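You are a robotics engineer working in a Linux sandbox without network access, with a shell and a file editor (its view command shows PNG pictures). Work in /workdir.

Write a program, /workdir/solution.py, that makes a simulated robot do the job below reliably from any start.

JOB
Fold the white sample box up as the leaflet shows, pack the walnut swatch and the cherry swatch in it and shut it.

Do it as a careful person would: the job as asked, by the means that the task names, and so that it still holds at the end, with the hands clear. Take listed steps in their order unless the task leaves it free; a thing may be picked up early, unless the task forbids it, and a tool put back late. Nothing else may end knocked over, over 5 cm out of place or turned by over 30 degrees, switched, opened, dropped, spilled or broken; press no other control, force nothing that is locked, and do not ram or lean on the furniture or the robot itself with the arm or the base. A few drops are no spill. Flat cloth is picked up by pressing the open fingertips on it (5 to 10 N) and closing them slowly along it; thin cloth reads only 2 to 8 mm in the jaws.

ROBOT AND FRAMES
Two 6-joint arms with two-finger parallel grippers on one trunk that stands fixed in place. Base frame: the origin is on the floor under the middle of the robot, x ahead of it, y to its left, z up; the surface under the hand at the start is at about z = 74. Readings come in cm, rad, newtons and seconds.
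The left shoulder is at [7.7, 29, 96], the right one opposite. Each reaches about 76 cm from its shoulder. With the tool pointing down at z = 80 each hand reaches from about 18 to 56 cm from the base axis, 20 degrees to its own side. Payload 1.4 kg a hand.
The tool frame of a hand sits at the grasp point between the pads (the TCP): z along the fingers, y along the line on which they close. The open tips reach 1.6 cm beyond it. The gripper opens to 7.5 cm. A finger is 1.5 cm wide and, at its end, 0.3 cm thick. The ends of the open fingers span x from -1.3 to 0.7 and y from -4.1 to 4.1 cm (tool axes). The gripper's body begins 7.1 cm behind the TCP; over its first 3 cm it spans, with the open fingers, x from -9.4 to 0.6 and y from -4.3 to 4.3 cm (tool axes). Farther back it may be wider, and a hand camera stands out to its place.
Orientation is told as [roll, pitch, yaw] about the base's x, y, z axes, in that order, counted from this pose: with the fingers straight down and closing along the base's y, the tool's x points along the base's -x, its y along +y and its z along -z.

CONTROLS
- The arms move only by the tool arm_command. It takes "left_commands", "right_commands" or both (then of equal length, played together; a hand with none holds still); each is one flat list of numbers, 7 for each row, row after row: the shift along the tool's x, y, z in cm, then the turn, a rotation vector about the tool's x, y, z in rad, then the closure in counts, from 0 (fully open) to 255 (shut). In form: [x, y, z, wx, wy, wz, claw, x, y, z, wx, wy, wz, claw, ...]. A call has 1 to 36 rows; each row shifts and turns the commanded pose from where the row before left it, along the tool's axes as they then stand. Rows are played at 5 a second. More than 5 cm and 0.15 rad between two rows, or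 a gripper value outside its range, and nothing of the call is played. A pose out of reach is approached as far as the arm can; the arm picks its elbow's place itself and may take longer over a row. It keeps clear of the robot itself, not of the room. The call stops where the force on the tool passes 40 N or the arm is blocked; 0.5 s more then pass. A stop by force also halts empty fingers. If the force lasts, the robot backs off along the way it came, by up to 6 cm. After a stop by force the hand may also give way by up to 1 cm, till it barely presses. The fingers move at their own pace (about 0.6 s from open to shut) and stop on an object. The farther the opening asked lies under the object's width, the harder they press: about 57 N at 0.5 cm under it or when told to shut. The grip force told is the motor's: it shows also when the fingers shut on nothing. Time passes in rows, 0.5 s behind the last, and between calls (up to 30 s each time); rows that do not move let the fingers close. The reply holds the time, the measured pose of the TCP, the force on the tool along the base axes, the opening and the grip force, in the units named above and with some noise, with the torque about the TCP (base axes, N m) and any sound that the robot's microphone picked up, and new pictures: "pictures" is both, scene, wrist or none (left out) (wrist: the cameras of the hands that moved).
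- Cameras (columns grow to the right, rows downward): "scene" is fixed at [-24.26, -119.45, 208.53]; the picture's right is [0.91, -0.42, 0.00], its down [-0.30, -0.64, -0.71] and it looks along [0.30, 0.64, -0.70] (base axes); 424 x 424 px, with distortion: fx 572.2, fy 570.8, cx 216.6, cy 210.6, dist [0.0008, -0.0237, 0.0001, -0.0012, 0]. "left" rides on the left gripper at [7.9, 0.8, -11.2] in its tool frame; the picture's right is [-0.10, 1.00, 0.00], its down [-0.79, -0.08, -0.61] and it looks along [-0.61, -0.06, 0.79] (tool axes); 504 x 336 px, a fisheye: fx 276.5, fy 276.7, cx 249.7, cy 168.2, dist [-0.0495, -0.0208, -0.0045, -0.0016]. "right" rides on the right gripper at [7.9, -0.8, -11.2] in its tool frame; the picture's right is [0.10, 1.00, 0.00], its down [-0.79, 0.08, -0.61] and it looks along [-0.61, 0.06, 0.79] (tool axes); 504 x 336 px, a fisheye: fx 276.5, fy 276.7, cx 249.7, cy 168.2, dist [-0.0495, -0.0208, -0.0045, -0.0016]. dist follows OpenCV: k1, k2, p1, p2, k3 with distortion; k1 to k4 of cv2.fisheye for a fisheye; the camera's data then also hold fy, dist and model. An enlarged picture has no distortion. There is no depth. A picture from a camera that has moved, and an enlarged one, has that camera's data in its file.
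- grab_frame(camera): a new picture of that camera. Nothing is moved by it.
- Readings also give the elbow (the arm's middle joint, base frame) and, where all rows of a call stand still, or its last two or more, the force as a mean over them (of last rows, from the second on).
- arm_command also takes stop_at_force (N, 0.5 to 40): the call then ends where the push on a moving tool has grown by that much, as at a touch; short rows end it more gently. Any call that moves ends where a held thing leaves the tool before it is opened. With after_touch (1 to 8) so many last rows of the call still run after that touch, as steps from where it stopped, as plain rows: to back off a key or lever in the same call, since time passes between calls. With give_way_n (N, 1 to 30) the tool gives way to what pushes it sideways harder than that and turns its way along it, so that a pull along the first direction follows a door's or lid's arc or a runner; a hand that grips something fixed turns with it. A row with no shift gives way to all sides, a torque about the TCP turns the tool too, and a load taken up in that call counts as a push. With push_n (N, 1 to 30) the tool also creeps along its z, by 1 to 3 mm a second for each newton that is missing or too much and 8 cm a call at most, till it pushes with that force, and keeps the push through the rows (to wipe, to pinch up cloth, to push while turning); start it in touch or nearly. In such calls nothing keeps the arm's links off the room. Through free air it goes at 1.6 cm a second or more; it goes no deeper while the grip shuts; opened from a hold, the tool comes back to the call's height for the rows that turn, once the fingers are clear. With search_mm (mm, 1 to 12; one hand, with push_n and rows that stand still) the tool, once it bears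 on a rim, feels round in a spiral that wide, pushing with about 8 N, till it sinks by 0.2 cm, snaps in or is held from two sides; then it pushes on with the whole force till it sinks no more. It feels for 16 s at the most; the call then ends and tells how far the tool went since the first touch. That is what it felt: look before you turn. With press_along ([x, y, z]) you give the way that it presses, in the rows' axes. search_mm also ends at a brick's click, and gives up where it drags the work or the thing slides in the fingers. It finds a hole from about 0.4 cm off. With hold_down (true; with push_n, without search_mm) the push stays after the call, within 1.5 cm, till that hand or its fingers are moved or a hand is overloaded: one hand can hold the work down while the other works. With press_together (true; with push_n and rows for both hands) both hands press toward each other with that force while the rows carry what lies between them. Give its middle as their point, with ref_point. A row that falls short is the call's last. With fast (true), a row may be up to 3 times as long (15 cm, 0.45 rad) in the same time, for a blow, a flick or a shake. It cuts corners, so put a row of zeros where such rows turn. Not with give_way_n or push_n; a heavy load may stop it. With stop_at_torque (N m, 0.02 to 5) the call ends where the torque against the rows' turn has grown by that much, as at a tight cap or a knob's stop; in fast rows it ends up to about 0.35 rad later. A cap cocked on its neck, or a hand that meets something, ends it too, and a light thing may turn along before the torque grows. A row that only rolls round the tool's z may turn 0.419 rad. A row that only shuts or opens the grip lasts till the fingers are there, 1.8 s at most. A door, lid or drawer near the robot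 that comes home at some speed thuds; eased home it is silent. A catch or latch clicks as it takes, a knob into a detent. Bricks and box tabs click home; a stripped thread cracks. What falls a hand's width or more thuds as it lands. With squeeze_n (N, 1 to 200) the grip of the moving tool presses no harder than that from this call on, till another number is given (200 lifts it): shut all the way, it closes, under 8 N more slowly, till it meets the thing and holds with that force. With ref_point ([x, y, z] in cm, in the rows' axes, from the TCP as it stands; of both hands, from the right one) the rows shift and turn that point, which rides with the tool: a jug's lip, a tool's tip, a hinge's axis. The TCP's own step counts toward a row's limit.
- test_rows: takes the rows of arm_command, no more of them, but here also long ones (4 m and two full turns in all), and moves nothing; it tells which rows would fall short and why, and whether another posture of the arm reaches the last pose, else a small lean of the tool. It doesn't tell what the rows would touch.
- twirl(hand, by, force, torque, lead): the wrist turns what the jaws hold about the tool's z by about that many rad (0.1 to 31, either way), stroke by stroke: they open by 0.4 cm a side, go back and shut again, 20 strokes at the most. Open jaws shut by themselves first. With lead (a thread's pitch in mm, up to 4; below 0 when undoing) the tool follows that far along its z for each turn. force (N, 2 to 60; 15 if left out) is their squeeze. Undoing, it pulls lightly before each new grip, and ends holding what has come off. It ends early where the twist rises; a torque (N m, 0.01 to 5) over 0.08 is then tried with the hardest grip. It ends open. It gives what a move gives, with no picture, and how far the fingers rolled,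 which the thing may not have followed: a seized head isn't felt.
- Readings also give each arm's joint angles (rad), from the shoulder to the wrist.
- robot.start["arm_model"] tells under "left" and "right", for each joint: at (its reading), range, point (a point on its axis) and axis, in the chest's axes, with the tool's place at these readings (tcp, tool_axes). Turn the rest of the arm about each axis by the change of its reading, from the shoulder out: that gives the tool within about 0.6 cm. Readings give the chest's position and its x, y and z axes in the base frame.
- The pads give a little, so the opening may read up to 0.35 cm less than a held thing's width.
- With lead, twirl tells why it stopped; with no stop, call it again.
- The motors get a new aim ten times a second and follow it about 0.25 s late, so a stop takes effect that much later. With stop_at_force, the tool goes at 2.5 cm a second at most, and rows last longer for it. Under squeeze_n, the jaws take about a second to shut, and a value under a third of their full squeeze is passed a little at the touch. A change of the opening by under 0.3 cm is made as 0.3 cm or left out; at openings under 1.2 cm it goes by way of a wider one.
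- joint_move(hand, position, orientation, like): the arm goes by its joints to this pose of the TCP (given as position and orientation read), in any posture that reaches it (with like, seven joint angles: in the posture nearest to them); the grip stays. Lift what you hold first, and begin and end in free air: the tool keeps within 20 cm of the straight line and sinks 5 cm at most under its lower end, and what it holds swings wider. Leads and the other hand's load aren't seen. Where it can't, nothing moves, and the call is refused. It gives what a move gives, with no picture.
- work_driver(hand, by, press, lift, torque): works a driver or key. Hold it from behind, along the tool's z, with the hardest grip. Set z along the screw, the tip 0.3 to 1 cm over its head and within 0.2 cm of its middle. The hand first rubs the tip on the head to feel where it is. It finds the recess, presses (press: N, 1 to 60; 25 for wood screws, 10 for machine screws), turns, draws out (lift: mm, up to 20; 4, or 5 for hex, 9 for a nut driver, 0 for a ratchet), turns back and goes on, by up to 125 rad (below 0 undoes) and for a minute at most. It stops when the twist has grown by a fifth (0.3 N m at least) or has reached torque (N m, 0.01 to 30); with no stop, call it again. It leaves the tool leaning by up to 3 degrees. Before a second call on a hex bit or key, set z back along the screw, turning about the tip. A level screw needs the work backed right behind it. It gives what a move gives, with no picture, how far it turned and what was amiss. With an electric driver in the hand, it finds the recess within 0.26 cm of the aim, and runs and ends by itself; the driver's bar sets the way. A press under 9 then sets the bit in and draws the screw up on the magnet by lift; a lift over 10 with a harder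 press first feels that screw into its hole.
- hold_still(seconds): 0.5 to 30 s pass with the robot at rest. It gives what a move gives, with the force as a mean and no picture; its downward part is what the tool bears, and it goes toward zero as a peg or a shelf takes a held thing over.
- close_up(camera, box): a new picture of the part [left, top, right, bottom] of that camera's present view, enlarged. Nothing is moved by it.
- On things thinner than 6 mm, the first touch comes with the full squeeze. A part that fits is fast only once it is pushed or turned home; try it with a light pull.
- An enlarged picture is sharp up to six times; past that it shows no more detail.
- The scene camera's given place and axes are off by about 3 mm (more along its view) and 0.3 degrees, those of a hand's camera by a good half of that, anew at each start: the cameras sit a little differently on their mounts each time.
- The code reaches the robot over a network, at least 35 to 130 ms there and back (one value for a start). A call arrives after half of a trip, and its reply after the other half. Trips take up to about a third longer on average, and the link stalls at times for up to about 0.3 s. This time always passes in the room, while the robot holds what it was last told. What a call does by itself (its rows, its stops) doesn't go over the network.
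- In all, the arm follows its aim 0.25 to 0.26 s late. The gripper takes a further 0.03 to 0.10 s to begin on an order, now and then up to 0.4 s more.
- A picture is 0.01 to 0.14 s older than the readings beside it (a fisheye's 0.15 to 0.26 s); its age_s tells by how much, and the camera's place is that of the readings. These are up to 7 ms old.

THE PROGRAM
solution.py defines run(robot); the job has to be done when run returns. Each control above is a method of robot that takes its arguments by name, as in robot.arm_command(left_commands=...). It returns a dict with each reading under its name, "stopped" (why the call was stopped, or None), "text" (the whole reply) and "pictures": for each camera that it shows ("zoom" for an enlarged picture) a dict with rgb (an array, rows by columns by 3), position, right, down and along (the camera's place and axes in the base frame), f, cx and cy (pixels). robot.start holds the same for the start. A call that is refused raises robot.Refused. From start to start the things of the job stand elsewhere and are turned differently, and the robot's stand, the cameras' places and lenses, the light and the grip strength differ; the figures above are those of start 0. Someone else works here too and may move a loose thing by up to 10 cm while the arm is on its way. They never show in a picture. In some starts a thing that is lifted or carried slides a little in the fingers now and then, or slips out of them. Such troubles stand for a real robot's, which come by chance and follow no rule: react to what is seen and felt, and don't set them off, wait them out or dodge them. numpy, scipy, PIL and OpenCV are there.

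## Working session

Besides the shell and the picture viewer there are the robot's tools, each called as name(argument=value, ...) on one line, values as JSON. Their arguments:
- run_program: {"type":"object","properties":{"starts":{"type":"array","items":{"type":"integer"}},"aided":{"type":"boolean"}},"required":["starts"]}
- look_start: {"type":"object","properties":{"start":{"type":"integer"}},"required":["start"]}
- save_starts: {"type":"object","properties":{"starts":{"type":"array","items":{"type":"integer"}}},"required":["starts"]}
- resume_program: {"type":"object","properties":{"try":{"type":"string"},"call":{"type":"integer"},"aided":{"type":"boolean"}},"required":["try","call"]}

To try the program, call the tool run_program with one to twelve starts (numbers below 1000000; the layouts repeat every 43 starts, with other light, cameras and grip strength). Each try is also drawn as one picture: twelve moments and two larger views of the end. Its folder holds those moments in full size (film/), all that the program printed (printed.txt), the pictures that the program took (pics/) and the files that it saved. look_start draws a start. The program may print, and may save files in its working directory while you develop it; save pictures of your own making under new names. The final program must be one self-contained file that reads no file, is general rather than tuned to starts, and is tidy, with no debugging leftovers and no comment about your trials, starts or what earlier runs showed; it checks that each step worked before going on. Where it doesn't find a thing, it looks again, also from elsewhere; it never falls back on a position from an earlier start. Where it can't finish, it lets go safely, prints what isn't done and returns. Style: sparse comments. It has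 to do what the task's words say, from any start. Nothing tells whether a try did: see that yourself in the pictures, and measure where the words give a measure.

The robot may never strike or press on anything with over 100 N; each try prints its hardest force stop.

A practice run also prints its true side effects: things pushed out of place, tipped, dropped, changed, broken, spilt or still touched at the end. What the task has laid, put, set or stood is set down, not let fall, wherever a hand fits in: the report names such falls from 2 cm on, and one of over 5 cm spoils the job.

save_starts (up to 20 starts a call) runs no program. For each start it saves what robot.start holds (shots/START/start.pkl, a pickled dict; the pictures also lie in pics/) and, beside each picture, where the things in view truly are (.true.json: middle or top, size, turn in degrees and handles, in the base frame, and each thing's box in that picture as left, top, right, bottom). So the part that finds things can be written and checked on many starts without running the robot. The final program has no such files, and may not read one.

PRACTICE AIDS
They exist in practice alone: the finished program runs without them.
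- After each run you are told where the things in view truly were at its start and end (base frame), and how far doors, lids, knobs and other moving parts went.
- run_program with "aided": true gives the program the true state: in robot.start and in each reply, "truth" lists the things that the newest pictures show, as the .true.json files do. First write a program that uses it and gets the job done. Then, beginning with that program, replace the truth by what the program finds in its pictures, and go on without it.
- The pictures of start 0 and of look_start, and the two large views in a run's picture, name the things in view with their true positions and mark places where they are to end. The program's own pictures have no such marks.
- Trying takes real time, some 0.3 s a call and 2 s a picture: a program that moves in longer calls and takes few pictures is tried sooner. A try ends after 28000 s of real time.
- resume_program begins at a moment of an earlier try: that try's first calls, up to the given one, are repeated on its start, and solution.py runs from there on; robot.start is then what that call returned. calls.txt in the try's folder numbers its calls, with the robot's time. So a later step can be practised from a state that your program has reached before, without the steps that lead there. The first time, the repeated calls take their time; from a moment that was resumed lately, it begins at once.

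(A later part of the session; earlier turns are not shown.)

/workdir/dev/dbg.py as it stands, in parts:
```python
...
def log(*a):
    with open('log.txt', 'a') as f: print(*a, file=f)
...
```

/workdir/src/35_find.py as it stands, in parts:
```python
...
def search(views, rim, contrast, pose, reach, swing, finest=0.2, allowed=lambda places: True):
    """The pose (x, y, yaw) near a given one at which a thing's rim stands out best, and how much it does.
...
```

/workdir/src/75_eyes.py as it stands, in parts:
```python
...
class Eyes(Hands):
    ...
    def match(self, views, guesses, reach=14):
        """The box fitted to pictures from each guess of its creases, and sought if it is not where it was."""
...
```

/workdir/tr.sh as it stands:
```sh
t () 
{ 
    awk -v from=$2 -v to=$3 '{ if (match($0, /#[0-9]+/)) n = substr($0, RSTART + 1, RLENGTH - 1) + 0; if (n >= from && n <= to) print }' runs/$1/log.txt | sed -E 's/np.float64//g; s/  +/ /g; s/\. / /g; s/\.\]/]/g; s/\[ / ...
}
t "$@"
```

```bash
cd /workdir; n=$(grep -n "== lid" runs/067_start4/log.txt | cut -d: -f1); tail -n +$n runs/067_start4/log.txt | sed -E 's/np.float64//g; s/  +/ /g; s/\. / /g; s/\.\]/]/g; s/\[ /[/g; s/-0 /0 /g' | cut -c1-150 | tail -n +12 | head -50; ls runs/068_start13 runs/068_start13/film | head -40
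```

```text
 #676 l at [0.4 1.2 11.4] lag [-0.4 0.5 -0.9] F [0 -1 -3] ff [0 -1 -1] w0.0 NBE=90 lid=48 (36.2, -10.3, -12.0)
 #677 l at [0.1 0.8 9.2] lag [-0.1 0.4 -0.7] F [0 -1 -3] ff [0 -1 -2] w0.0 lid=61 (36.2, -10.3, -12.0)
 #679 look r 113/9 err(-0.5 0.1 1) NBE=85/90 top=25/89 inner=114/90 FFE=85/90 tuck=49/43
 #684 r at [0.2 -8 10.9] lag [-0.2 0 -0.2] F [0 0 -1] ff [0 0 -1] w7.5 tuck=47 (36.1, -10.3, -12.0)
 #685 r at [0.2 -8 9 ] lag [-0.2 -0.3 0 ] F [0 0 -1] ff [0 1 -1] w7.5 lid=67 tuck=58 (36.1, -10.2, -12.0)
 #689 r at [0.1 -7.9 8.8] lag [-0.1 -0.2 -0.2] F [0 1 -1] ff [0 2 -1] w7.5 tuck=66 (36.1, -10.5, -12.0)
 #689 l at [0 8.5 3.7] lag [0 0 -0.2] F [1 -3 -1] ff [0 -2 0] w0.0 (36.1, -10.5, -12.0)
 #690 r at [0.1 -7.8 8.4] lag [-0.1 -0.1 -0.1] F [0 2 -1] ff [0 3 -1] w7.5 tuck=74 (36.1, -10.5, -12.0)
 #690 l at [0.1 8.4 3.8] lag [-0.1 0.1 -0.3] F [1 -4 -2] ff [0 -3 0] w0.0 (36.1, -10.5, -12.0)
 #691 r at [0.1 -7.4 7.9] lag [-0.1 -0.1 -0.1] F [0 3 -1] ff [0 4 -1] w7.5 tuck=86 (36.1, -10.6, -12.0)
 #691 l at [0.1 8.4 3.8] lag [-0.1 0.1 -0.3] F [1 -5 -2] ff [0 -4 0] w0.0 (36.1, -10.6, -12.0)
 #692 r at [0.1 -6.9 7.5] lag [-0.1 -0.2 0 ] F [0 4 -1] ff [0 5 -2] w7.5 lid=68 tuck=100 (36.1, -10.6, -12.0)
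 #692 l at [0.1 8.3 3.7] lag [-0.1 0.2 -0.2] F [1 -6 -2] ff [0 -5 -0] w0.0 (36.1, -10.6, -12.0)
 #693 r at [0 -6.4 7.3] lag [0 -0.3 0 ] F [0 4 -0] ff [0 6 -2] w7.5 tuck=112 (36.1, -10.6, -12.0)
 #693 l at [0.1 8.3 3.7] lag [-0.1 0.2 -0.2] F [1 -6 -2] ff [0 -6 0] w0.0 (36.1, -10.6, -12.0)
 #694 r at [0.1 -6 7.2] lag [-0.1 -0.4 0 ] F [0 5 -0] ff [0 6 -2] w7.5 tuck=121 (36.1, -10.6, -12.0)
 #694 l at [0.1 8.3 3.7] lag [-0.1 0.2 -0.2] F [1 -7 -1] ff [0 -6 -0] w0.0 (36.1, -10.6, -12.0)
 #695 r at [0.1 -6.2 6.5] lag [-0.1 -0.4 -0.2] F [0 5 -3] ff [0 6 -2] w7.5 lid=72 tuck=122 (36.1, -10.6, -12.0)
 #695 l at [0.1 8.3 3.7] lag [-0.1 0.2 -0.2] F [1 -7 -1] ff [0 -6 0] w0.0 (36.1, -10.6, -12.0)
 #696 r at [0.1 -6.6 4.9] lag [-0.1 -0.3 0.2] F [0 4 -2] ff [0 6 -4] w7.5 lid=78 tuck=116 (36.1, -10.6, -12.0)
 #696 l at [0.1 8.3 3.7] lag [-0.1 0.2 -0.2] F [1 -6 -1] ff [0 -6 -0] w0.0 (36.1, -10.6, -12.0)
 #697 r at [-0.1 -7.4 4.7] lag [0.1 0.6 0.5] F [0 1 0] ff [0 0 -3] w7.5 back=88 lid=80 tuck=94 (36.1, -10.6, -12.0)
 #697 l at [0 8.4 3.6] lag [0 0.1 -0.1] F [0 0 0] ff [0 0 0] w0.0 (36.1, -10.6, -12.0)
 #702 look l 163/150 UNSOUND err(-0.4 0.3 1) back=88/65 NBE=85/88 top=25/89 inner=114/90 lid=92/52 FFE=85/90 tuck=87/64
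 #703 NARROW 124/33 m0.6 back [66 50 90] [67 50 90] true [65 52 64] eye [-13 16 21]
 #705 look l 8/88 UNSOUND err(-1.8 -1.5 23) back=33/48 top=25/89 inner=114/90 lid=34/58 FFE=85/90 tuck=62/80
 #706 NARROW 1/76 UNSOUND m1.6 back [38 84 90] [37 84 90] true [48 58 80] eye [9 20 22]
 #709 look r 26/256 UNSOUND err(-1.8 -1.5 22) back=91/48 top=25/89 inner=114/90 lid=86/41 FFE=85/90 tuck=90/65
 #710 NARROW 25/278 UNSOUND m2.0 back [67 50 3] [70 52 3] true [48 41 65] eye [-11 -8 26]
#710 = t=1226 front=89 top=89 inner=90 back=48 lid=41 tuck=65 FS=90 FFE=90 FBE=90 FW=94 NS=90 NFE=90 NBE=86 NW=90 (36.7, -9.9, 74.1, -30.0, 0) | est e
#710 SHUT lid: left (0, -30, 48, True) merit 1.24 help (0, -1, 0)
 #712 look r 83/246 UNSOUND err(-1.7 -1.8 22) back=66/37 top=25/89 inner=114/90 lid=46/41 FFE=84/90 tuck=87/65
 #717 look l 181/77 err(1.2 1.9 0) back=65/37 top=24/89 inner=114/90 FFE=85/90 tuck=91/65
#717 TROUBLE Trouble('the box is not where it was') t=1246 front=89 top=89 inner=90 back=37 lid=49 tuck=65 FS=90 FFE=90 FBE=90 FW=94 NS=90 NFE=90 NBE=
 #723 look r 140/64 err(0.7 1.3 -1) back=92/38 top=24/89 inner=114/90 lid=85/39 FFE=85/90 tuck=90/65
 #724 NARROW 119/102 UNSOUND m1.6 back [5 92 18] [5 93 18] true [38 39 65] eye [1 -16 25]
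 #727 look l 247/108 err(0.5 1.5 0) top=24/89 inner=114/90 lid=46/39 FFE=85/90 tuck=60/65
 #728 NARROW 206/34 m7.2 back [28 55 57] [29 54 58] true [38 39 65] eye [-11 13 30]
#728 = t=1269 front=89 top=89 inner=90 back=38 lid=39 tuck=65 FS=90 FFE=90 FBE=90 FW=94 NS=90 NFE=90 NBE=86 NW=90 (36.9, -9.6, 74.1, -28.0, 0) | est e
#728 SHUT lid: left (-3, 0, 48, True) merit 0.41 help (0, -1, -14)
 #730 look r 146/129 UNSOUND err(0.2 1.2 1) back=30/38 top=24/89 inner=114/90 lid=54/39 FFE=84/90 tuck=58/65
 #737 look l 117/26 err(-0.2 0.4 1) back=29/38 top=24/88 inner=114/91 lid=52/39 FFE=85/90 tuck=58/65
 #739 l at [-2.9 14.5 13.6] lag [-0.1 0 0.7] F [0 0 1] ff [0 0 0] w0.0 back=39 NBE=86 lid=39 tuck=65 (37.3, -8.7, -28.0)
 #740 l at [-2.8 9 16.8] lag [-0.2 0.2 0.1] F [1 0 -1] ff [0 0 -0] w0.0 back=55 lid=44 (37.3, -8.7, -28.0)
 #741 l at [-2.9 6.4 16.6] lag [-0.1 0.2 0.1] F [0 0 -1] ff [0 -1 -0] w0.0 lid=49 (37.3, -8.7, -28.0)
 #742 l at [-3 4.5 15.9] lag [0 0.3 0.1] F [0 0 -1] ff [0 -1 -0] w0.0 NBE=88 lid=52 (37.3, -8.6, -28.0)
 #743 l at [-3 3.2 14.9] lag [0 0.2 -0.4] F [1 -1 -1] ff [0 -1 -1] w0.0 lid=57 (37.3, -8.6, -28.0)
 #744 l at [-2.8 2.6 14.2] lag [-0.2 -0.1 -1.3] F [1 -3 -4] ff [0 -1 -1] w0.0 NBE=90 lid=59 (37.3, -8.7, -28.0)
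 #745 l at [-2.7 2.3 14.1] lag [-0.3 -0.4 -2.7] F [3 -7 -10] ff [0 -1 -1] w0.0 NBE=93 (37.4, -8.8, -28.0)
 #746 l at [-2.4 1.6 13.9] lag [-0.6 0 -4.2] F [5 -10 -15] ff [0 -1 -1] w0.0 NBE=98 NW=88 FW=92 (37.4, -9.1, -28.0)
runs/068_start13:
calls.txt
film
film.png
log.txt
looks.pkl
pics
printed.txt
solution.py
st

runs/068_start13/film:
00_0s.png
01_53s.png
02_89s.png
03_197s.png
04_292s.png
05_404s.png
06_567s.png
07_787s.png
08_1041s.png
09_1287s.png
10_1512s.png
11_1685s.png
```

```bash
cd /workdir; bash tr.sh 068_start13 837 858 140; echo; bash tr.sh 068_start7 941 990 140 | grep -v "l at \[[-0-9. ]* [89]\.[0-9] 3\.[0-9]\]"
```

```text
 #838 look r 183/68 err(1.0 0.4 -0) top=87/93 NW=94/90 inner=91/86 NFE=82/90
 #846 look l 213/38 err(0.9 0.3 0) top=87/93 NW=94/90 inner=91/86 NFE=82/90
 #848 l at [-0.3 10.8 16.1] lag [0.3 -0.2 -0.3] F [0 -1 -1] ff [0 0 0] w0.0 back=50 lid=45 tuck=63 (34.5, -15.0, -14.0)
 #849 l at [-0.1 6.1 17.1] lag [0.1 0 -0.4] F [0 0 -1] ff [0 0 -0] w0.0 back=61 lid=50 (34.5, -15.0, -14.0)
 #850 l at [-0.1 4.6 16.1] lag [0.1 0.1 -0.2] F [0 0 -1] ff [0 -1 -0] w0.0 back=63 lid=54 (34.5, -15.0, -14.0)
 #851 l at [-0.2 3.5 14.9] lag [0.2 0.1 -0.2] F [0 -1 -1] ff [0 -1 -1] w0.0 back=66 lid=59 (34.5, -15.0, -14.0)
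 #852 l at [-0.1 2.9 14.6] lag [0.1 -0.2 -1.2] F [1 -3 -4] ff [0 -1 -1] w0.0 lid=60 (34.5, -15.2, -14.0)
 #853 l at [0.5 2.4 14.4] lag [-0.5 -0.3 -2.3] F [1 -6 -8] ff [0 -1 -1] w0.0 back=68 FW=91 (34.7, -15.5, -16.0)
 #854 l at [0.8 1.8 14.3] lag [-0.8 0 -3.5] F [2 -8 -11] ff [0 -1 -1] w0.0 back=70 NW=89 (34.9, -15.8, -17.0)
 #855 l at [0.8 1.4 14.3] lag [-0.8 0.2 -4.8] F [3 -11 -15] ff [0 -1 -2] w0.0 back=71 FW=89 (34.9, -15.8, -17.0)
 !! #856 arm_command stopped in row 1 (left hand): the arm was blocked; the commanded pose is now the measured one
#856 TROUBLE Trouble('an arm was stopped') t=1424 front=89 top=92 inner=87 back=79 lid=60 tuck=62 FS=91 FFE=90 FBE=89 FW=92 NS=90 NFE=90 NBE

 #942 look r 227/56 err(0.6 0.2 -0) front=86/89 top=87/92 inner=91/88
 #947 look l 203/56 err(0.8 -0.1 -1) front=86/89 top=87/92 inner=91/88
 #949 l at [0 10.4 16.4] lag [0 0 -0.6] F [1 -1 -1] ff [0 0 0] w0.0 NBE=88 back=50 lid=45 tuck=62 (36.5, -18.4, -19.0)
 #950 l at [0.1 5.7 17.2] lag [-0.1 0.2 -0.6] F [0 -1 -1] ff [0 0 -0] w0.0 back=61 lid=51 (36.5, -18.4, -19.0)
 #951 l at [-0.1 4.3 16.1] lag [0.1 0.2 -0.4] F [0 -1 -1] ff [0 -1 -0] w0.0 back=63 lid=56 (36.5, -18.4, -19.0)
 #952 l at [0.1 3.2 15.1] lag [-0.1 0.3 -0.5] F [1 -2 -2] ff [0 -1 -1] w0.0 back=65 lid=60 (36.5, -18.4, -19.0)
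 #953 l at [0.2 2.9 15 ] lag [-0.2 -0.3 -1.7] F [1 -4 -5] ff [0 -1 -1] w0.0 (36.6, -18.5, -20.0)
 #954 l at [0.4 2.6 14.9] lag [-0.4 -0.5 -2.9] F [2 -7 -9] ff [0 -1 -1] w0.0 back=66 FW=91 (36.6, -18.7, -20.0)
 #955 l at [1.1 2 14.9] lag [-1.1 -0.2 -4.2] F [2 -8 -12] ff [0 -1 -1] w0.0 (37.0, -19.3, -23.0)
 #956 l at [1.1 1.3 14.4] lag [-1.1 0.3 -5 ] F [3 -9 -15] ff [0 -1 -2] w0.0 back=71 NW=88 lid=59 FW=89 (37.0, -19.4, -23.0)
 #957 l at [1.2 1 14.4] lag [-1.2 0.2 -5.9] F [4 -11 -18] ff [0 -1 -2] w0.0 back=72 NW=86 (37.0, -19.4, -24.0)
 #959 look r 62/39 err(1.0 2.6 2) front=86/89 top=87/92 NBE=86/112 inner=91/88 back=89/75 FBE=88/111 lid=63/58 tuck=61/122 FW=93/88
 #965 r at [-0.1 -9.4 10.9] lag [0.1 1.6 -1 ] F [0 4 -8] ff [0 0 -1] w7.4 NBE=97 back=74 NW=91 FBE=96 tuck=137 FW=91 (38.3, -19.6, -22.0)
 #966 r at [-0.1 -9.7 9.9] lag [0.1 1.7 -1.3] F [0 6 -14] ff [0 1 -1] w7.4 tuck=134 (38.3, -19.6, -23.0)
 !! #971 arm_command stopped in row 3 (left hand): the force on the tool passed its limit at 41 N (the readings are from after the stop); th
 #973 r at [0.6 -9.3 8 ] lag [-0.6 1.5 0.4] F [-1 5 1] ff [0 1 -1] w7.4 NBE=90 NW=89 FBE=91 tuck=112 FW=89 (38.8, -18.1, -22.0)
 #973 l at [1.8 8.5 7.3] lag [-1.8 0 -3.8] F [1 -5 -7] ff [0 -1 0] w0.0 (38.8, -18.1, -22.0)
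 #974 r at [0.5 -9 7.9] lag [-0.5 1.4 0.1] F [-2 7 -0] ff [0 2 -1] w7.4 FBE=90 tuck=117 (38.8, -18.2, -23.0)
 #974 l at [1.8 8.4 7.4] lag [-1.8 0.1 -3.9] F [2 -8 -10] ff [0 -2 -0] w0.0 (38.8, -18.2, -23.0)
 #975 r at [0.5 -8.6 7.5] lag [-0.5 1.3 0.2] F [-2 8 -0] ff [0 3 -1] w7.4 tuck=127 (38.8, -18.2, -23.0)
 #975 l at [1.9 8.4 7.3] lag [-1.9 0.1 -3.8] F [2 -10 -12] ff [0 -3 0] w0.0 (38.8, -18.2, -23.0)
 #976 r at [0.5 -8.3 7.6] lag [-0.5 1.3 -0.1] F [-2 9 -2] ff [0 4 -1] w7.4 tuck=129 (38.8, -18.2, -23.0)
 #976 l at [1.9 8.5 7.4] lag [-1.9 0 -3.9] F [2 -11 -13] ff [0 -4 0] w0.0 (38.8, -18.2, -23.0)
 #977 r at [0.5 -7.8 7.7] lag [-0.5 1.2 -0.4] F [-2 10 -5] ff [0 5 -2] w7.4 back=72 tuck=130 (38.8, -18.2, -23.0)
 #977 l at [1.9 8.7 7.4] lag [-1.9 -0.2 -3.9] F [2 -13 -14] ff [0 -5 0] w0.0 (38.8, -18.2, -23.0)
 #978 r at [0.6 -7.2 7.8] lag [-0.6 0.7 -0.6] F [-2 10 -8] ff [0 5 -2] w7.4 back=71 tuck=133 (38.9, -18.2, -23.0)
 #978 l at [1.9 8.9 7.4] lag [-1.9 -0.4 -3.9] F [2 -14 -14] ff [0 -5 -0] w0.0 (38.9, -18.2, -23.0)
 #979 r at [0.7 -6.9 7.7] lag [-0.7 0.3 -1.3] F [-1 10 -15] ff [0 5 -2] w7.4 tuck=134 (38.9, -18.3, -23.0)
 #979 l at [2 9.1 7.4] lag [-2 -0.6 -3.9] F [2 -15 -15] ff [0 -5 0] w0.0 (38.9, -18.3, -23.0)
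 #980 r at [0.6 -6.6 4.7] lag [-0.6 -0.2 0.4] F [-2 7 -9] ff [0 5 -4] w7.4 NS=91 back=69 tuck=150 (38.9, -18.3, -22.0)
 #980 l at [2.1 9.2 7.2] lag [-2.1 -0.7 -3.7] F [2 -14 -15] ff [0 -5 0] w0.0 (38.9, -18.3, -22.0)
 #981 r at [0.7 -6.8 4.7] lag [-0.7 -0.1 0.2] F [-2 6 -7] ff [0 5 -6] w7.4 tuck=170 (38.9, -18.4, -22.0)
 #981 l at [2.1 9.2 7.2] lag [-2.1 -0.7 -3.7] F [2 -14 -14] ff [0 -5 0] w0.0 (38.9, -18.4, -22.0)
 #982 r at [-0.5 -2.1 4.4] lag [0.5 2.4 1.6] F [-2 4 -1] ff [0 0 -5] w7.4 tuck=140 (38.9, -18.5, -22.0)
 #982 l at [2.1 9 7.2] lag [-2.1 -0.5 -3.7] F [1 -9 -14] ff [0 0 0] w0.0 (38.9, -18.5, -22.0)
 #983 r at [-0.5 -2.2 4.1] lag [0.5 2.1 1.3] F [-2 4 -0] ff [0 0 -8] w7.4 tuck=142 (38.9, -18.5, -22.0)
 #983 l at [2.1 8.9 7.2] lag [-2.1 -0.4 -3.7] F [1 -9 -14] ff [0 0 0] w0.0 (38.9, -18.5, -22.0)
 #984 r at [-0.2 -1.8 3.7] lag [0.2 1.4 1.3] F [-1 4 -0] ff [0 0 -10] w7.4 tuck=126 (38.9, -18.5, -22.0)
 #984 l at [2.2 8.9 7.2] lag [-2.2 -0.4 -3.7] F [1 -9 -14] ff [0 0 0] w0.0 (38.9, -18.5, -22.0)
 #985 r at [-0.1 -1.8 3.7] lag [0.1 1.4 1.3] F [-1 4 0] ff [0 0 -11] w7.4 (38.9, -18.6, -22.0)
 #985 l at [2.2 8.8 7.2] lag [-2.2 -0.3 -3.7] F [1 -8 -13] ff [0 0 -0] w0.0 (38.9, -18.6, -22.0)
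```

```bash
cd /workdir; bash tr.sh 068_start8 861 900 130 | head -24; echo; bash tr.sh 068_start12 718 745 130 | head -16; grep "^#717 =" runs/068_start12/log.txt | cut -c1-250;  grep "^#860 =" runs/068_start8/log.txt | cut -c1-250; bash tr.sh 068_start10 1019 1060 130 | grep " r at" | tail -8
```

```text
 #862 look r 209/114 err(-0.4 -0.6 -1) NFE=86/90 FS=92/89 FW=92/49
 #870 look l 272/118 err(-0.4 -0.7 -1) NFE=86/90 FS=92/89 FW=92/49
 #872 l at [3.1 23 8.9] lag [-0.1 0.1 -0.5] F [1 -1 -1] ff [0 0 0] w0.0 lid=0 back=34 (49.1, -2.8, 24.0)
 #873 l at [2.6 20 11.5] lag [0.4 0.1 0.5] F [0 1 0] ff [0 0 0] w0.0 back=45 (49.1, -2.8, 24.0)
 #874 l at [2.9 16.6 14.1] lag [0.1 -0.1 0.5] F [0 0 0] ff [0 -1 0] w0.0 lid=2 back=59 (49.1, -2.8, 24.0)
 #875 l at [2.9 12.4 16.7] lag [0.1 0.1 -0.4] F [0 -1 -0] ff [0 -1 0] w0.0 lid=5 back=74 (49.2, -2.9, 23.0)
 #876 l at [3.1 8.2 17.3] lag [-0.1 -0.2 -0.5] F [0 -1 -1] ff [0 -1 -0] w0.0 lid=6 back=86 (49.2, -2.9, 23.0)
 #877 l at [3.1 5 16.2] lag [-0.1 -0.3 -0.3] F [0 -2 -2] ff [0 -1 -0] w0.0 lid=14 (49.1, -3.4, 24.0)
 #878 l at [2.7 3.2 13.2] lag [0.3 -0.5 0.2] F [0 -2 -1] ff [0 -1 -1] w0.0 lid=29 back=90 (49.1, -3.4, 24.0)
 #879 l at [2.9 1.3 11.5] lag [0.1 0.4 -0.8] F [0 -1 -2] ff [0 -1 -1] w0.0 lid=45 (49.1, -3.4, 24.0)
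 #880 l at [3 0.5 10.2] lag [0 0.7 -1.7] F [0 -2 -5] ff [0 -1 -2] w0.0 lid=55 FW=37 FBE=91 (49.1, -3.4, 24.0)
 #882 look r 173/63 err(-0.3 -0.4 -2) NFE=86/90 lid=58/55 NBE=87/90 FS=92/89 FW=92/36
 #885 r at [0.2 -7.6 11.9] lag [-0.2 0.1 -0.4] F [1 1 -3] ff [0 0 -1] w7.5 tuck=58 lid=56 NBE=90 FW=34 (49.1, -3.4, 24.0)
 #886 r at [0.2 -7.9 9.5] lag [-0.2 -0.4 -0.5] F [2 1 -4] ff [0 1 -1] w7.5 tuck=71 lid=58 FW=31 (49.1, -3.4, 24.0)
 #892 r at [0 -7.2 9 ] lag [0 -1 -0.4] F [2 1 -3] ff [0 1 -1] w7.5 tuck=54 lid=52 FW=41 (49.1, -3.6, 23.0)
 #892 l at [3.1 8.1 4.2] lag [-0.1 0.4 -0.7] F [0 -1 -1] ff [0 -1 0] w0.0 (49.1, -3.6, 23.0)
 #893 r at [0.3 -6.6 8.6] lag [-0.3 -1.2 -0.3] F [1 0 -3] ff [0 2 -1] w7.5 (49.1, -3.6, 23.0)
 #893 l at [3.2 8.1 4.1] lag [-0.2 0.4 -0.6] F [0 -2 -1] ff [0 -2 0] w0.0 (49.1, -3.6, 23.0)
 #894 r at [0.3 -6.6 8.5] lag [-0.3 -0.9 -0.6] F [2 1 -5] ff [0 3 -1] w7.5 (49.1, -3.6, 23.0)
 #894 l at [3.2 8.2 4.1] lag [-0.2 0.3 -0.6] F [0 -3 -2] ff [0 -3 0] w0.0 (49.1, -3.6, 23.0)
 #895 r at [0.3 -6.4 8.4] lag [-0.3 -0.7 -0.9] F [3 1 -7] ff [0 4 -1] w7.5 tuck=59 (49.1, -3.6, 23.0)
 #895 l at [3.2 8.2 4.1] lag [-0.2 0.3 -0.6] F [0 -4 -2] ff [0 -4 -0] w0.0 (49.1, -3.6, 23.0)
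 #896 r at [0.3 -5.7 8.3] lag [-0.3 -1 -1 ] F [4 2 -9] ff [0 5 -2] w7.5 tuck=69 lid=50 FW=46 (49.1, -3.6, 23.0)
 #896 l at [3.2 8.1 4.1] lag [-0.2 0.4 -0.6] F [0 -4 -2] ff [0 -5 -0] w0.0 (49.1, -3.6, 23.0)

 #719 look r 275/121 err(0.0 1.4 2) top=87/92 inner=91/87 tuck=47/54 FW=89/74
 #727 look l 276/103 err(-0.2 1.8 2) top=87/92 inner=91/87 tuck=47/54 FW=88/74
 #729 l at [0 23 8.9] lag [0 -0.3 -0.1] F [0 -3 -2] ff [0 0 0] w0.0 back=33 lid=0 (44.9, -7.6, 13.0)
 #730 l at [-0.4 20 11.8] lag [0.4 -0.3 0.5] F [0 -2 -1] ff [0 0 0] w0.0 back=44 (45.0, -7.9, 14.0)
 #731 l at [-0.1 16.4 14.6] lag [0.1 -0.2 0.3] F [0 -3 -1] ff [0 -1 0] w0.0 back=58 lid=2 (45.0, -7.9, 13.0)
 #732 l at [-0.1 12.2 16.5] lag [0.1 -0.1 -0.1] F [0 -2 -1] ff [0 -1 0] w0.0 back=72 lid=4 (45.0, -7.9, 14.0)
 #733 l at [0.2 7.7 17.6] lag [-0.2 0 -0.7] F [0 -2 -2] ff [0 -1 -0] w0.0 back=84 lid=6 (45.1, -8.2, 13.0)
 #734 l at [-0.1 4.7 16 ] lag [0.1 -0.2 -0.2] F [0 -1 -1] ff [0 -1 -0] w0.0 back=90 lid=12 (45.1, -8.2, 13.0)
 #735 l at [-0.1 3.4 13.1] lag [0.1 -0.8 0.2] F [0 -3 -2] ff [0 -1 -1] w0.0 lid=23 (45.3, -8.3, 12.0)
 #736 l at [0 1.5 11.6] lag [0 0.2 -0.9] F [0 -3 -3] ff [0 -1 -1] w0.0 lid=38 (45.3, -8.3, 12.0)
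 #737 l at [0.2 1 11.1] lag [-0.2 0.3 -2.7] F [1 -6 -8] ff [0 -1 -2] w0.0 NBE=91 lid=42 (45.4, -8.5, 12.0)
 #739 look r 170/93 err(-0.1 1.7 1) top=87/92 inner=91/87 lid=63/40 tuck=47/70 FW=88/74
 #745 r at [-3.8 -9.6 10.3] lag [0.8 1.5 0 ] F [3 2 -4] ff [0 0 -1] w7.5 back=80 NBE=90 lid=50 tuck=137 (45.4, -10.1, 4.0)
#717 = t=1204 front=89 top=92 inner=87 back=33 tuck=54 FS=90 FFE=90 FBE=90 FW=74 NS=89 NFE=90 NBE=90 NW=90 (44.9, -7.6, 74.1, 13.0, 0) | est err(0.3 1.4 2) top=87/92 inner=91/87 lid=3/0 tuck=47/54 FW=89/74
#860 = t=1372 front=89 top=87 inner=92 back=34 tuck=53 FS=89 FFE=90 FBE=90 FW=49 NS=90 NFE=90 NBE=89 NW=89 (49.1, -2.8, 74.1, 24.0, 0) | est err(-0.3 -0.5 -1) NFE=86/90 FS=92/89 FW=92/49
 #1052 r at [0.3 -6.2 7.1] lag [-0.3 -0.3 0.1] F [-1 4 -1] ff [0 5 -2] w7.5 tuck=113 (32.9, -14.9, -19.0)
 #1053 r at [0.3 -6.2 6.4] lag [-0.3 -0.4 0 ] F [-1 4 -2] ff [0 5 -2] w7.5 lid=71 tuck=115 (32.9, -14.9, -19.0)
 #1054 r at [0.3 -6.4 4.6] lag [-0.3 -0.4 0.5] F [0 3 0] ff [0 5 -4] w7.5 lid=78 tuck=114 (32.8, -14.9, -19.0)
 #1055 r at [0.3 -6.3 4.8] lag [-0.3 -0.5 0.1] F [0 2 -3] ff [0 5 -6] w7.5 back=88 lid=81 tuck=112 (32.8, -14.9, -19.0)
 #1056 r at [0.2 1 6.4] lag [-0.2 -0.7 -0.5] F [-1 -2 -7] ff [0 0 -5] w7.5 lid=77 (32.8, -14.9, -19.0)
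 #1057 r at [0.4 1.2 6.4] lag [-0.4 -1.3 -1 ] F [-1 -2 -13] ff [0 0 -8] w7.5 back=86 lid=80 (32.8, -14.9, -19.0)
 #1058 r at [0.3 1.3 6.6] lag [-0.3 -1.7 -1.6] F [-1 -3 -17] ff [0 0 -10] w7.5 (32.8, -14.9, -19.0)
 #1059 r at [0.3 1.3 6.6] lag [-0.3 -1.7 -1.6] F [-1 -4 -19] ff [0 0 -11] w7.5 (32.8, -14.9, -19.0)
```

```bash
cd /workdir; cat > lg4.sh <<'EOF'
# state changes only: sh lg4.sh RUN FROM TO
python3 - "$@" <<'PY'
import sys,re
run=sys.argv[1]; a=int(sys.argv[2]) if len(sys.argv)>2 else 0; b=int(sys.argv[3]) if len(sys.argv)>3 else 99999
last={};n=0
for l in open('/workdir/runs/%s/log.txt'%run):
    m=re.search(r'#(\d+)',l); n=int(m[1]) if m else n
    l=re.sub(r'np.float64','',l.rstrip()); l=re.sub(r' +',' ',l)
    if re.match(r'#\d+ (=|TROUBLE)|GAVE|FINISHED|END',l):
        t,_,e=l.partition('| est'); s={k:int(v) for k,v in re.findall(r'(\w+)=(-?\d+)',t)}; s.pop('t',0)
        ch=' '.join('%s=%d'%(k,s.get(k,0)) for k in {**last,**s} if abs(s.get(k,0)-last.get(k,0))>3)
        for k in {**last,**s}:
            if abs(s.get(k,0)-last.get(k,0))>3: last[k]=s.get(k,0)
        p=re.search(r'\(([-\d.]+), ([-\d.]+), [-\d.]+, ([-\d.]+), ([-\d.]+)\)',t)
        bad=' '.join('%s=%s/%s'%x for x in re.findall(r'(\w+)=(-?\d+)/(-?\d+)',e) if abs(int(x[1])-int(x[2]))>7)
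        er=re.search(r'err\(([-\d.]+) ([-\d.]+) ([-\d.]+)\)',e)
        if er and (abs(float(er[1]))>1.5 or abs(float(er[2]))>1.5 or abs(float(er[3]))>4): bad+=' '+er[0]
        l=re.sub(r"Trouble\('|'\)",'',re.split(r' t=\d',t)[0])[:70]+' '+ch+(' (%.0f %.0f %.0f)'%tuple(map(float,p.groups()[:3])) if p else '')+(' |'+bad if bad else '')
    elif l.startswith('#') or '!!' in l or 'NUDGE' in l or 'UNSOUND' in l:
        l=re.sub(r' help .*| merit|arm_command |out of reach, approached as far as the arm can: row \d+| err\(.*|\(the readings.*','',l); l=re.sub(r"\('(far|near) [a-z ]+', ",'(',l)[:110]
    else: continue
    if a<=n<=b: print(l)
PY
EOF
sh lg4.sh 068_start8 600 860; echo; sh lg4.sh 068_start12 560 717
```

```text
 !! #602 REFUSED joint_move it found no way there; nothing moved
#608 = FW=93 (49 -1 12)
#608 CARRY_OVER near wing: right (180, 19.3, 1, 28, (24, 24)) 0.23
 !! #613 stopped in row 2 (left hand): the force on the tool passed its limit at 40 N 
#618 TROUBLE the box is not where it was FW=74 (49 -2 18)
#627 =  (49 -2 18) |FW=93/74
#627 CARRY_OVER near wing: right (180, 21, 1, 28, (24, 24)) 0.42
#663 = FW=49 NW=94 (49 -3 24) |FW=93/49
#663 LIFT back wall: left (-1, 0) 1.32
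#696 = NW=89 back=13 (49 -3 24) |FW=92/49
#696 SWING back wall: left (0, -90, 55, False) 1.17
#716 = back=34 (49 -3 24) |FW=92/49
#719 =  (49 -3 24) |FW=92/49
#721 =  (49 -3 24) |FW=92/49
#721 CARRY [ 32.19 -30.42 38.98] shade 0.02 -> [ 51.61 -1.16 112.62]
#741 =  (49 -3 24) |FW=92/49
#741 CARRY [ 48.42 -37.42 0. ] shade 0.33 -> [ 51.61 -1.12 112.58]
#750 TROUBLE a swatch was missed  (49 -3 24)
#755 =  (49 -3 24) |FW=92/49
#755 CARRY [ 48.96 -35. -8.37] shade 0.43 -> [ 51.95 -0.84 112.28]
#761 TROUBLE a swatch was missed  (49 -3 24)
#766 =  (49 -3 24) |FW=92/49
#766 CARRY [ 49.38 -33.38 -11.26] shade 0.38 -> [ 51.92 -0.88 112.51]
#772 TROUBLE a swatch was missed  (49 -3 24)
#777 =  (49 -3 24) |FW=92/49
#777 CARRY [ 49.4 -31.42 -17.04] shade 0.40 -> [ 51.87 -0.89 112.6 ]
#786 TROUBLE a swatch was missed  (49 -3 24)
#791 =  (49 -3 24) |FW=92/49
#791 CARRY [ 50.19 -29.6 -17.04] shade 0.40 -> [ 51.87 -0.89 112.66]
#800 TROUBLE a swatch was missed  (49 -3 24)
#805 =  (49 -3 24) |FW=92/49
#805 CARRY [ 50.58 -27.42 -19.64] shade 0.42 -> [ 51.85 -0.88 112.7 ]
#812 TROUBLE a swatch was missed  (49 -3 24)
#817 =  (49 -3 24) |FW=92/49
#817 CARRY [ 51.42 -25.83 -22.81] shade 0.40 -> [ 51.83 -0.9 112.72]
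#826 TROUBLE a swatch was missed  (49 -3 24)
#831 =  (49 -3 24) |FW=92/49
#831 CARRY [ 52.19 -23.81 -27.72] shade 0.43 -> [ 51.83 -0.91 112.74]
#837 TROUBLE a swatch was missed  (49 -3 24)
#842 =  (49 -3 24) |FW=92/49
#842 CARRY [ 53. -21.77 -30.9 ] shade 0.43 -> [ 51.84 -0.92 112.74]
#860 =  (49 -3 24) |FW=92/49
#860 SHUT lid: left (3, -60, 55, True) 1.12

#579 =  (45 -6 8)
#579 CARRY_OVER near wing: right (180, 19.3, 1, 14, (24, 24)) 0.22
#589 TROUBLE the box is not where it was FW=74 (45 -8 14)
#597 =  (45 -8 14) |FW=93/74
#597 CARRY_OVER near wing: right (180, 19.3, 1, 28, (12, 32)) 0.17
#629 = NW=92 (45 -8 13) |FW=92/73
#629 LIFT back wall: left (-1, 0) 1.29
#654 = back=14 (45 -8 13) |FW=91/74
#654 SWING back wall: left (0, -90, 55, False) 1.30
 #661 look l 95/150 UNSOUND
#675 = back=33 (45 -8 13) |FW=90/74
#678 =  (45 -8 13) |FW=90/74
 #680 look r 108/86 UNSOUND
#680 =  (45 -8 13) |FW=90/74
#680 CARRY [ 51.4 -36.77 2.6 ] shade 0.10 -> [ 48.56 -4.33 104.89]
#699 =  (45 -8 13) |FW=90/74
#699 CARRY [ 36.65 -37. -3.18] shade 0.36 -> [ 41.32 -6.24 104.85]
#703 =  (45 -8 13) |FW=90/74
#703 CARRY [ 39.58 -31.42 -5.78] shade 0.40 -> [ 41.34 -6.27 104.92]
#717 =  (45 -8 13) |FW=89/74
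#717 SHUT lid: left (0, -60, 55, True) 1.24
```

```bash
cd /workdir; for s in 5 14 15; do echo "=== $s"; n=$(grep -A1 "== wings" runs/068_start$s/log.txt | grep -oE '#[0-9]+' | head -1 | tr -d '#'); sh lg4.sh 068_start$s $n | grep -v '=  (' | head -32; done
```

```text
=== 5
#463 = inner=98 (34 10 15) |top=88/80
#463 MOVE [34.02 10.4 17.07] -> [39. -2. 15.]
#491 = top=81 (38 -3 16)
#491 PINCH_UP far wing: left (22.8, 1, -14) 1.50
#505 = FW=14 (38 -3 16)
#505 CARRY_OVER far wing: left (180, 24.5, -1, 0, (24, 24)) 1.49
#539 = FW=92 (38 -3 16)
#539 MOVE [39.28 -1.59 18.46] -> [49. -2. 30.]
#563 PINCH_UP near wing: left (21, -1, 0) 1.50
#576 = NW=15 (48 -3 25) | err(0.7 1.7 2)
#576 CARRY_OVER near wing: right (180, 19.3, 1, 28, (12, 12)) 0.91
#606 CARRY_OVER near wing: right (180, 19.3, 1, 0, (12, 32)) 0.53
#643 = NW=59 (49 -3 26) | err(0.8 1.7 2)
#643 CARRY_OVER near wing: right (180, 19.3, 1, 28, (24, 24)) 0.95
#673 = NW=93 (49 -3 26) | err(0.9 1.6 2)
#673 PINCH_UP tuck: left ('tuck', -3, 1, 0) 1.50
#684 = tuck=15 (49 -3 26)
#684 CARRY_OVER tuck: left ('tuck', 108, 5.5, 1, 0, (24, 24)) 1.29
#711 = tuck=52 (49 -3 25) | err(0.8 1.6 3)
#711 LIFT back wall: left (-1, 0) 1.32
#732 = NW=89 back=14 (49 -3 26)
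#732 SWING back wall: left (0, -90, 55, False) 1.19
#754 = tuck=69 back=8 (49 -3 26) | err(1.0 1.7 2)
#754 SWING back wall: left (0, -90, 48, False) 0.78
 !! #763 stopped in row 2 (left hand): the force on the tool passed its limit at 40 N 
#763 TROUBLE an arm was stopped  (49 -3 26)
#772 = back=12 (49 -3 26) | err(0.8 1.6 1)
#772 SWING back wall: left (3, -90, 48, False) 1.30
#795 = back=27 (50 -8 23)
#800 CARRY [ 50.02 -33.6 0. ] shade 0.14 -> [ 54.29 -3.7 114.81]
#809 TROUBLE a swatch was missed  (50 -8 23)
#814 CARRY [ 50.02 -33.6 0. ] shade 0.16 -> [ 54.29 -3.66 114.81]
=== 14
#443 = inner=94 top=85 (40 9 16)
#443 MOVE [39.48 9.78 17.33] -> [45. 6. 45.]
#497 PINCH_UP far wing: left (21, 1, 0) 1.50
#508 = FW=16 (45 5 41)
#508 CARRY_OVER far wing: left (180, 24.5, 1, 14, (12, 32)) 1.02
#538 = FW=92 (45 5 41)
#538 MOVE [45.19 5.61 41.97] -> [49. -6. 30.]
#564 PINCH_UP near wing: left (21, -1, 0) 1.50
#577 = NW=15 (49 -6 31)
#577 CARRY_OVER near wing: right (180, 19.3, -1, 0, (12, 32)) 0.84
#610 = NW=57 (49 -6 32)
#610 CARRY_OVER near wing: right (180, 19.3, -1, 0, (12, 32)) 0.94
#640 = NW=93 (50 -6 32)
#640 PINCH_UP tuck: left ('tuck', -5.5, 1, -14) 1.39
#651 = tuck=13 (50 -6 32)
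#651 CARRY_OVER tuck: left ('tuck', 108, 3, 1, 0, (12, 32)) 1.30
#677 = tuck=54 (50 -6 32)
#677 LIFT back wall: left (-1, 0) 0.89
#698 = back=14 (50 -6 32)
#698 SWING back wall: left (3, -90, 55, False) 1.28
#722 = back=33 (50 -6 32)
#727 CARRY [ 42.6 -27.23 -2.6 ] shade 0.07 -> [ 52.09 -2.28 122.64]
#743 CARRY [ 50.42 -36.42 0. ] shade 0.42 -> [ 52.11 -2.3 122.71]
#749 TROUBLE a swatch was missed  (50 -6 32)
#754 CARRY [ 50.58 -33.42 -2.6 ] shade 0.45 -> [ 52.18 -2.26 122.95]
#761 TROUBLE a swatch was missed  (50 -6 32)
#766 CARRY [ 50.58 -30.81 -5.78] shade 0.46 -> [ 52.22 -2.21 123.07]
#774 TROUBLE a swatch was missed  (50 -6 32)
#779 CARRY [ 50.77 -28.65 -8.37] shade 0.46 -> [ 52.24 -2.2 123.13]
#788 TROUBLE a swatch was missed  (50 -6 32)
#793 CARRY [ 50.81 -26.65 -11.55] shade 0.45 -> [ 52.24 -2.22 123.13]
#802 TROUBLE a swatch was missed  (50 -6 32)
=== 15
#418 = inner=89 top=90 (44 11 -2)
#418 MOVE [43.66 9.6 -3.39] -> [45. -2. 15.]
#455 PINCH_UP far wing: left (22.8, 1, -14) 0.47
#469 = FW=15 (46 -1 15)
#469 CARRY_OVER far wing: left (180, 24.5, -1, -14, (12, 12)) 0.44
#502 = FW=94 (46 -1 15)
#502 PINCH_UP near wing: left (21, -1, 0) 1.50
#515 = NW=14 (46 -2 15)
#515 CARRY_OVER near wing: right (180, 19.3, 1, 28, (12, 12)) 0.88
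#549 = NW=45 (46 -2 15)
#549 CARRY_OVER near wing: right (180, 19.3, 1, 28, (12, 12)) 0.88
#582 = NW=91 (46 -2 15)
#582 PINCH_UP tuck: left ('tuck', -5.5, 1, 0) 1.50
#593 = tuck=14 (46 -1 15)
#593 CARRY_OVER tuck: left ('tuck', 108, 3, 1, 0, (12, 32)) 0.84
#620 = tuck=53 (46 -1 15)
#620 LIFT back wall: left (-1, 0) 1.41
#641 = back=13 (46 -1 15)
#641 SWING back wall: left (0, -90, 55, False) 1.15
#665 = tuck=69 back=8 (46 -1 15)
#665 SWING back wall: left (0, -90, 48, False) 0.53
 !! #674 stopped in row 2 (left hand): the force on the tool passed its limit at 40 N 
#674 TROUBLE an arm was stopped  (46 -1 15)
#683 = back=13 (46 -1 15)
#683 SWING back wall: left (-3, -90, 55, False) 1.36
#707 = back=28 (47 -6 18)
#712 CARRY [ 42.4 -32.38 -25.12] shade 0.03 -> [ 50.1 -5.37 106.17]
#719 TROUBLE a swatch was missed  (47 -6 18)
#724 CARRY [ 42.4 -32.19 -25.12] shade 0.02 -> [ 50.19 -5.31 106.35]
#730 TROUBLE a swatch was missed  (47 -6 18)
#735 CARRY [ 42.62 -32. -25.12] shade 0.02 -> [ 50.19 -5.28 106.4 ]
#744 TROUBLE a swatch was missed  (47 -6 18)
```

```bash
cd /workdir; bash tr.sh 068_start8 741 761 170 | cut -c1-170 | grep -v "^#[0-9]* = "; echo; bash tr.sh 068_start5 800 814 170| grep -v "^#[0-9]* = "; echo; bash tr.sh 068_start15 712 724 170| grep -v "^#[0-9]* = "; sed -n '744,752p' runs/068_start8/calls.txt | cut -c1-200
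```

```text
 #741 look r 73/44 err(-0.5 -0.7 -1) FW=92/49
 #741 spot [44.19 -4.01 112.62] 0.79 ('wal', [44.9, -3.6, 75.1], -67.0, 0)
 note [44.19 -4.01 112.62] shade 0.12
 to [44.78 -4.01]
#741 CARRY [48.42 -37.42 0 ] shade 0.33 -> [51.61 -1.12 112.58]
 #743 look r 178/83 err(-0.1 -0.2 -2) FW=92/49
 #743 spot [48.6 -37.1 -2.6] 0.97 ('che', [49.9, -36.1, 74.8], -178.0, 0)
#750 TROUBLE Trouble('a swatch was missed') t=1220 front=89 top=87 inner=92 back=34 tuck=53 FS=89 FFE=90 FBE=90 FW=49 NS=90 NFE=90 NBE=89 NW=89 (49.1, -2.8, 74.1, 24.0, 0
 #755 look r 177/77 err(-0.2 -0.4 -2) FW=92/49
 #755 spot [48.96 -35 -8.37] 0.97 ('che', [50.0, -34.4, 74.8], 178.0, 0)
 note [48.96 -35 -8.37] shade 0.43
#755 CARRY [48.96 -35 -8.37] shade 0.43 -> [51.95 -0.84 112.28]
 #757 look r 175/63 err(-0.2 -0.4 -2) FW=92/49
 #757 spot [48.77 -35.19 -8.37] 0.97 ('che', [50.0, -34.4, 74.8], 178.0, 0)
#761 TROUBLE Trouble('a swatch was missed') t=1236 front=89 top=87 inner=92 back=34 tuck=53 FS=89 FFE=90 FBE=90 FW=49 NS=90 NFE=90 NBE=89 NW=89 (49.1, -2.8, 74.1, 24.0, 0

 #800 look r 253/73 err(1.0 1.5 2) inner=91/98 top=86/81
 #800 spot [36.42 -34 0 ] 0.97 ('che', [34.9, -34.6, 74.8], -179.0, 0)
 note [36.42 -34 0 ] shade 0.37
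#800 CARRY [50.02 -33.6 0 ] shade 0.14 -> [54.29 -3.7 114.81]
 #802 look r 246/36 err(0.9 1.6 2) inner=91/98 top=86/81
 #802 spot [50.15 -33.67 0 ] 0.97 ('wal', [48.3, -34.7, 74.8], 0.0, 0)
#809 TROUBLE Trouble('a swatch was missed') t=1290 front=90 top=81 inner=98 back=27 tuck=68 FS=89 FFE=90 FBE=90 FW=90 NS=90 NFE=90 NBE=89 NW=89 (50.4, -7.7, 74.1, 23.0, 0
 #814 look r 284/21 err(0.9 1.6 2) inner=91/98 top=86/81
 #814 spot [50.02 -33.6 0 ] 0.97 ('wal', [48.3, -34.7, 74.8], 0.0, 0)
 note [50.02 -33.6 0 ] shade 0.16
#814 CARRY [50.02 -33.6 0 ] shade 0.16 -> [54.29 -3.66 114.81]

 #712 look r 122/37 err(-0.4 -1.4 -2) NFE=93/90 top=87/90
 #712 spot [49.6 -22.46 -2.6 ] 0.97 ('che', [50.7, -20.9, 74.8], -177.0, 0)
 note [49.6 -22.46 -2.6 ] shade 0.37
#712 CARRY [42.4 -32.38 -25.12] shade 0.03 -> [50.1 -5.37 106.17]
 #714 look r 166/42 err(-0.3 -1.3 -2) NFE=93/90 top=87/90
 #714 spot [42.4 -32.06 -25.12] 0.95 ('wal', [43.4, -30.9, 74.8], -24.0, 0)
#719 TROUBLE Trouble('a swatch was missed') t=1165 front=89 top=90 inner=89 back=28 tuck=69 FS=89 FFE=90 FBE=88 FW=93 NS=89 NFE=90 NBE=88 NW=89 (47.2, -6.0, 74.1, 18.0, 0
 #724 look r 108/12 err(-0.3 -1.3 -2) NBE=85/88 NFE=93/90 top=87/90
 #724 spot [42.4 -32.19 -25.12] 0.94 ('wal', [43.5, -30.8, 74.8], -24.0, 0)
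 note [42.4 -32.19 -25.12] shade 0.02
#724 CARRY [42.4 -32.19 -25.12] shade 0.02 -> [50.19 -5.31 106.35]
744 1213.3 s arm_command
745 1214.3 s arm_command
746 1215.4 s arm_command
747 1216.6 s arm_command
748 1220.0 s arm_command
749 1221.4 s arm_command
750 1223.0 s arm_command
751 1224.9 s arm_command
752 1226.6 s arm_command
```

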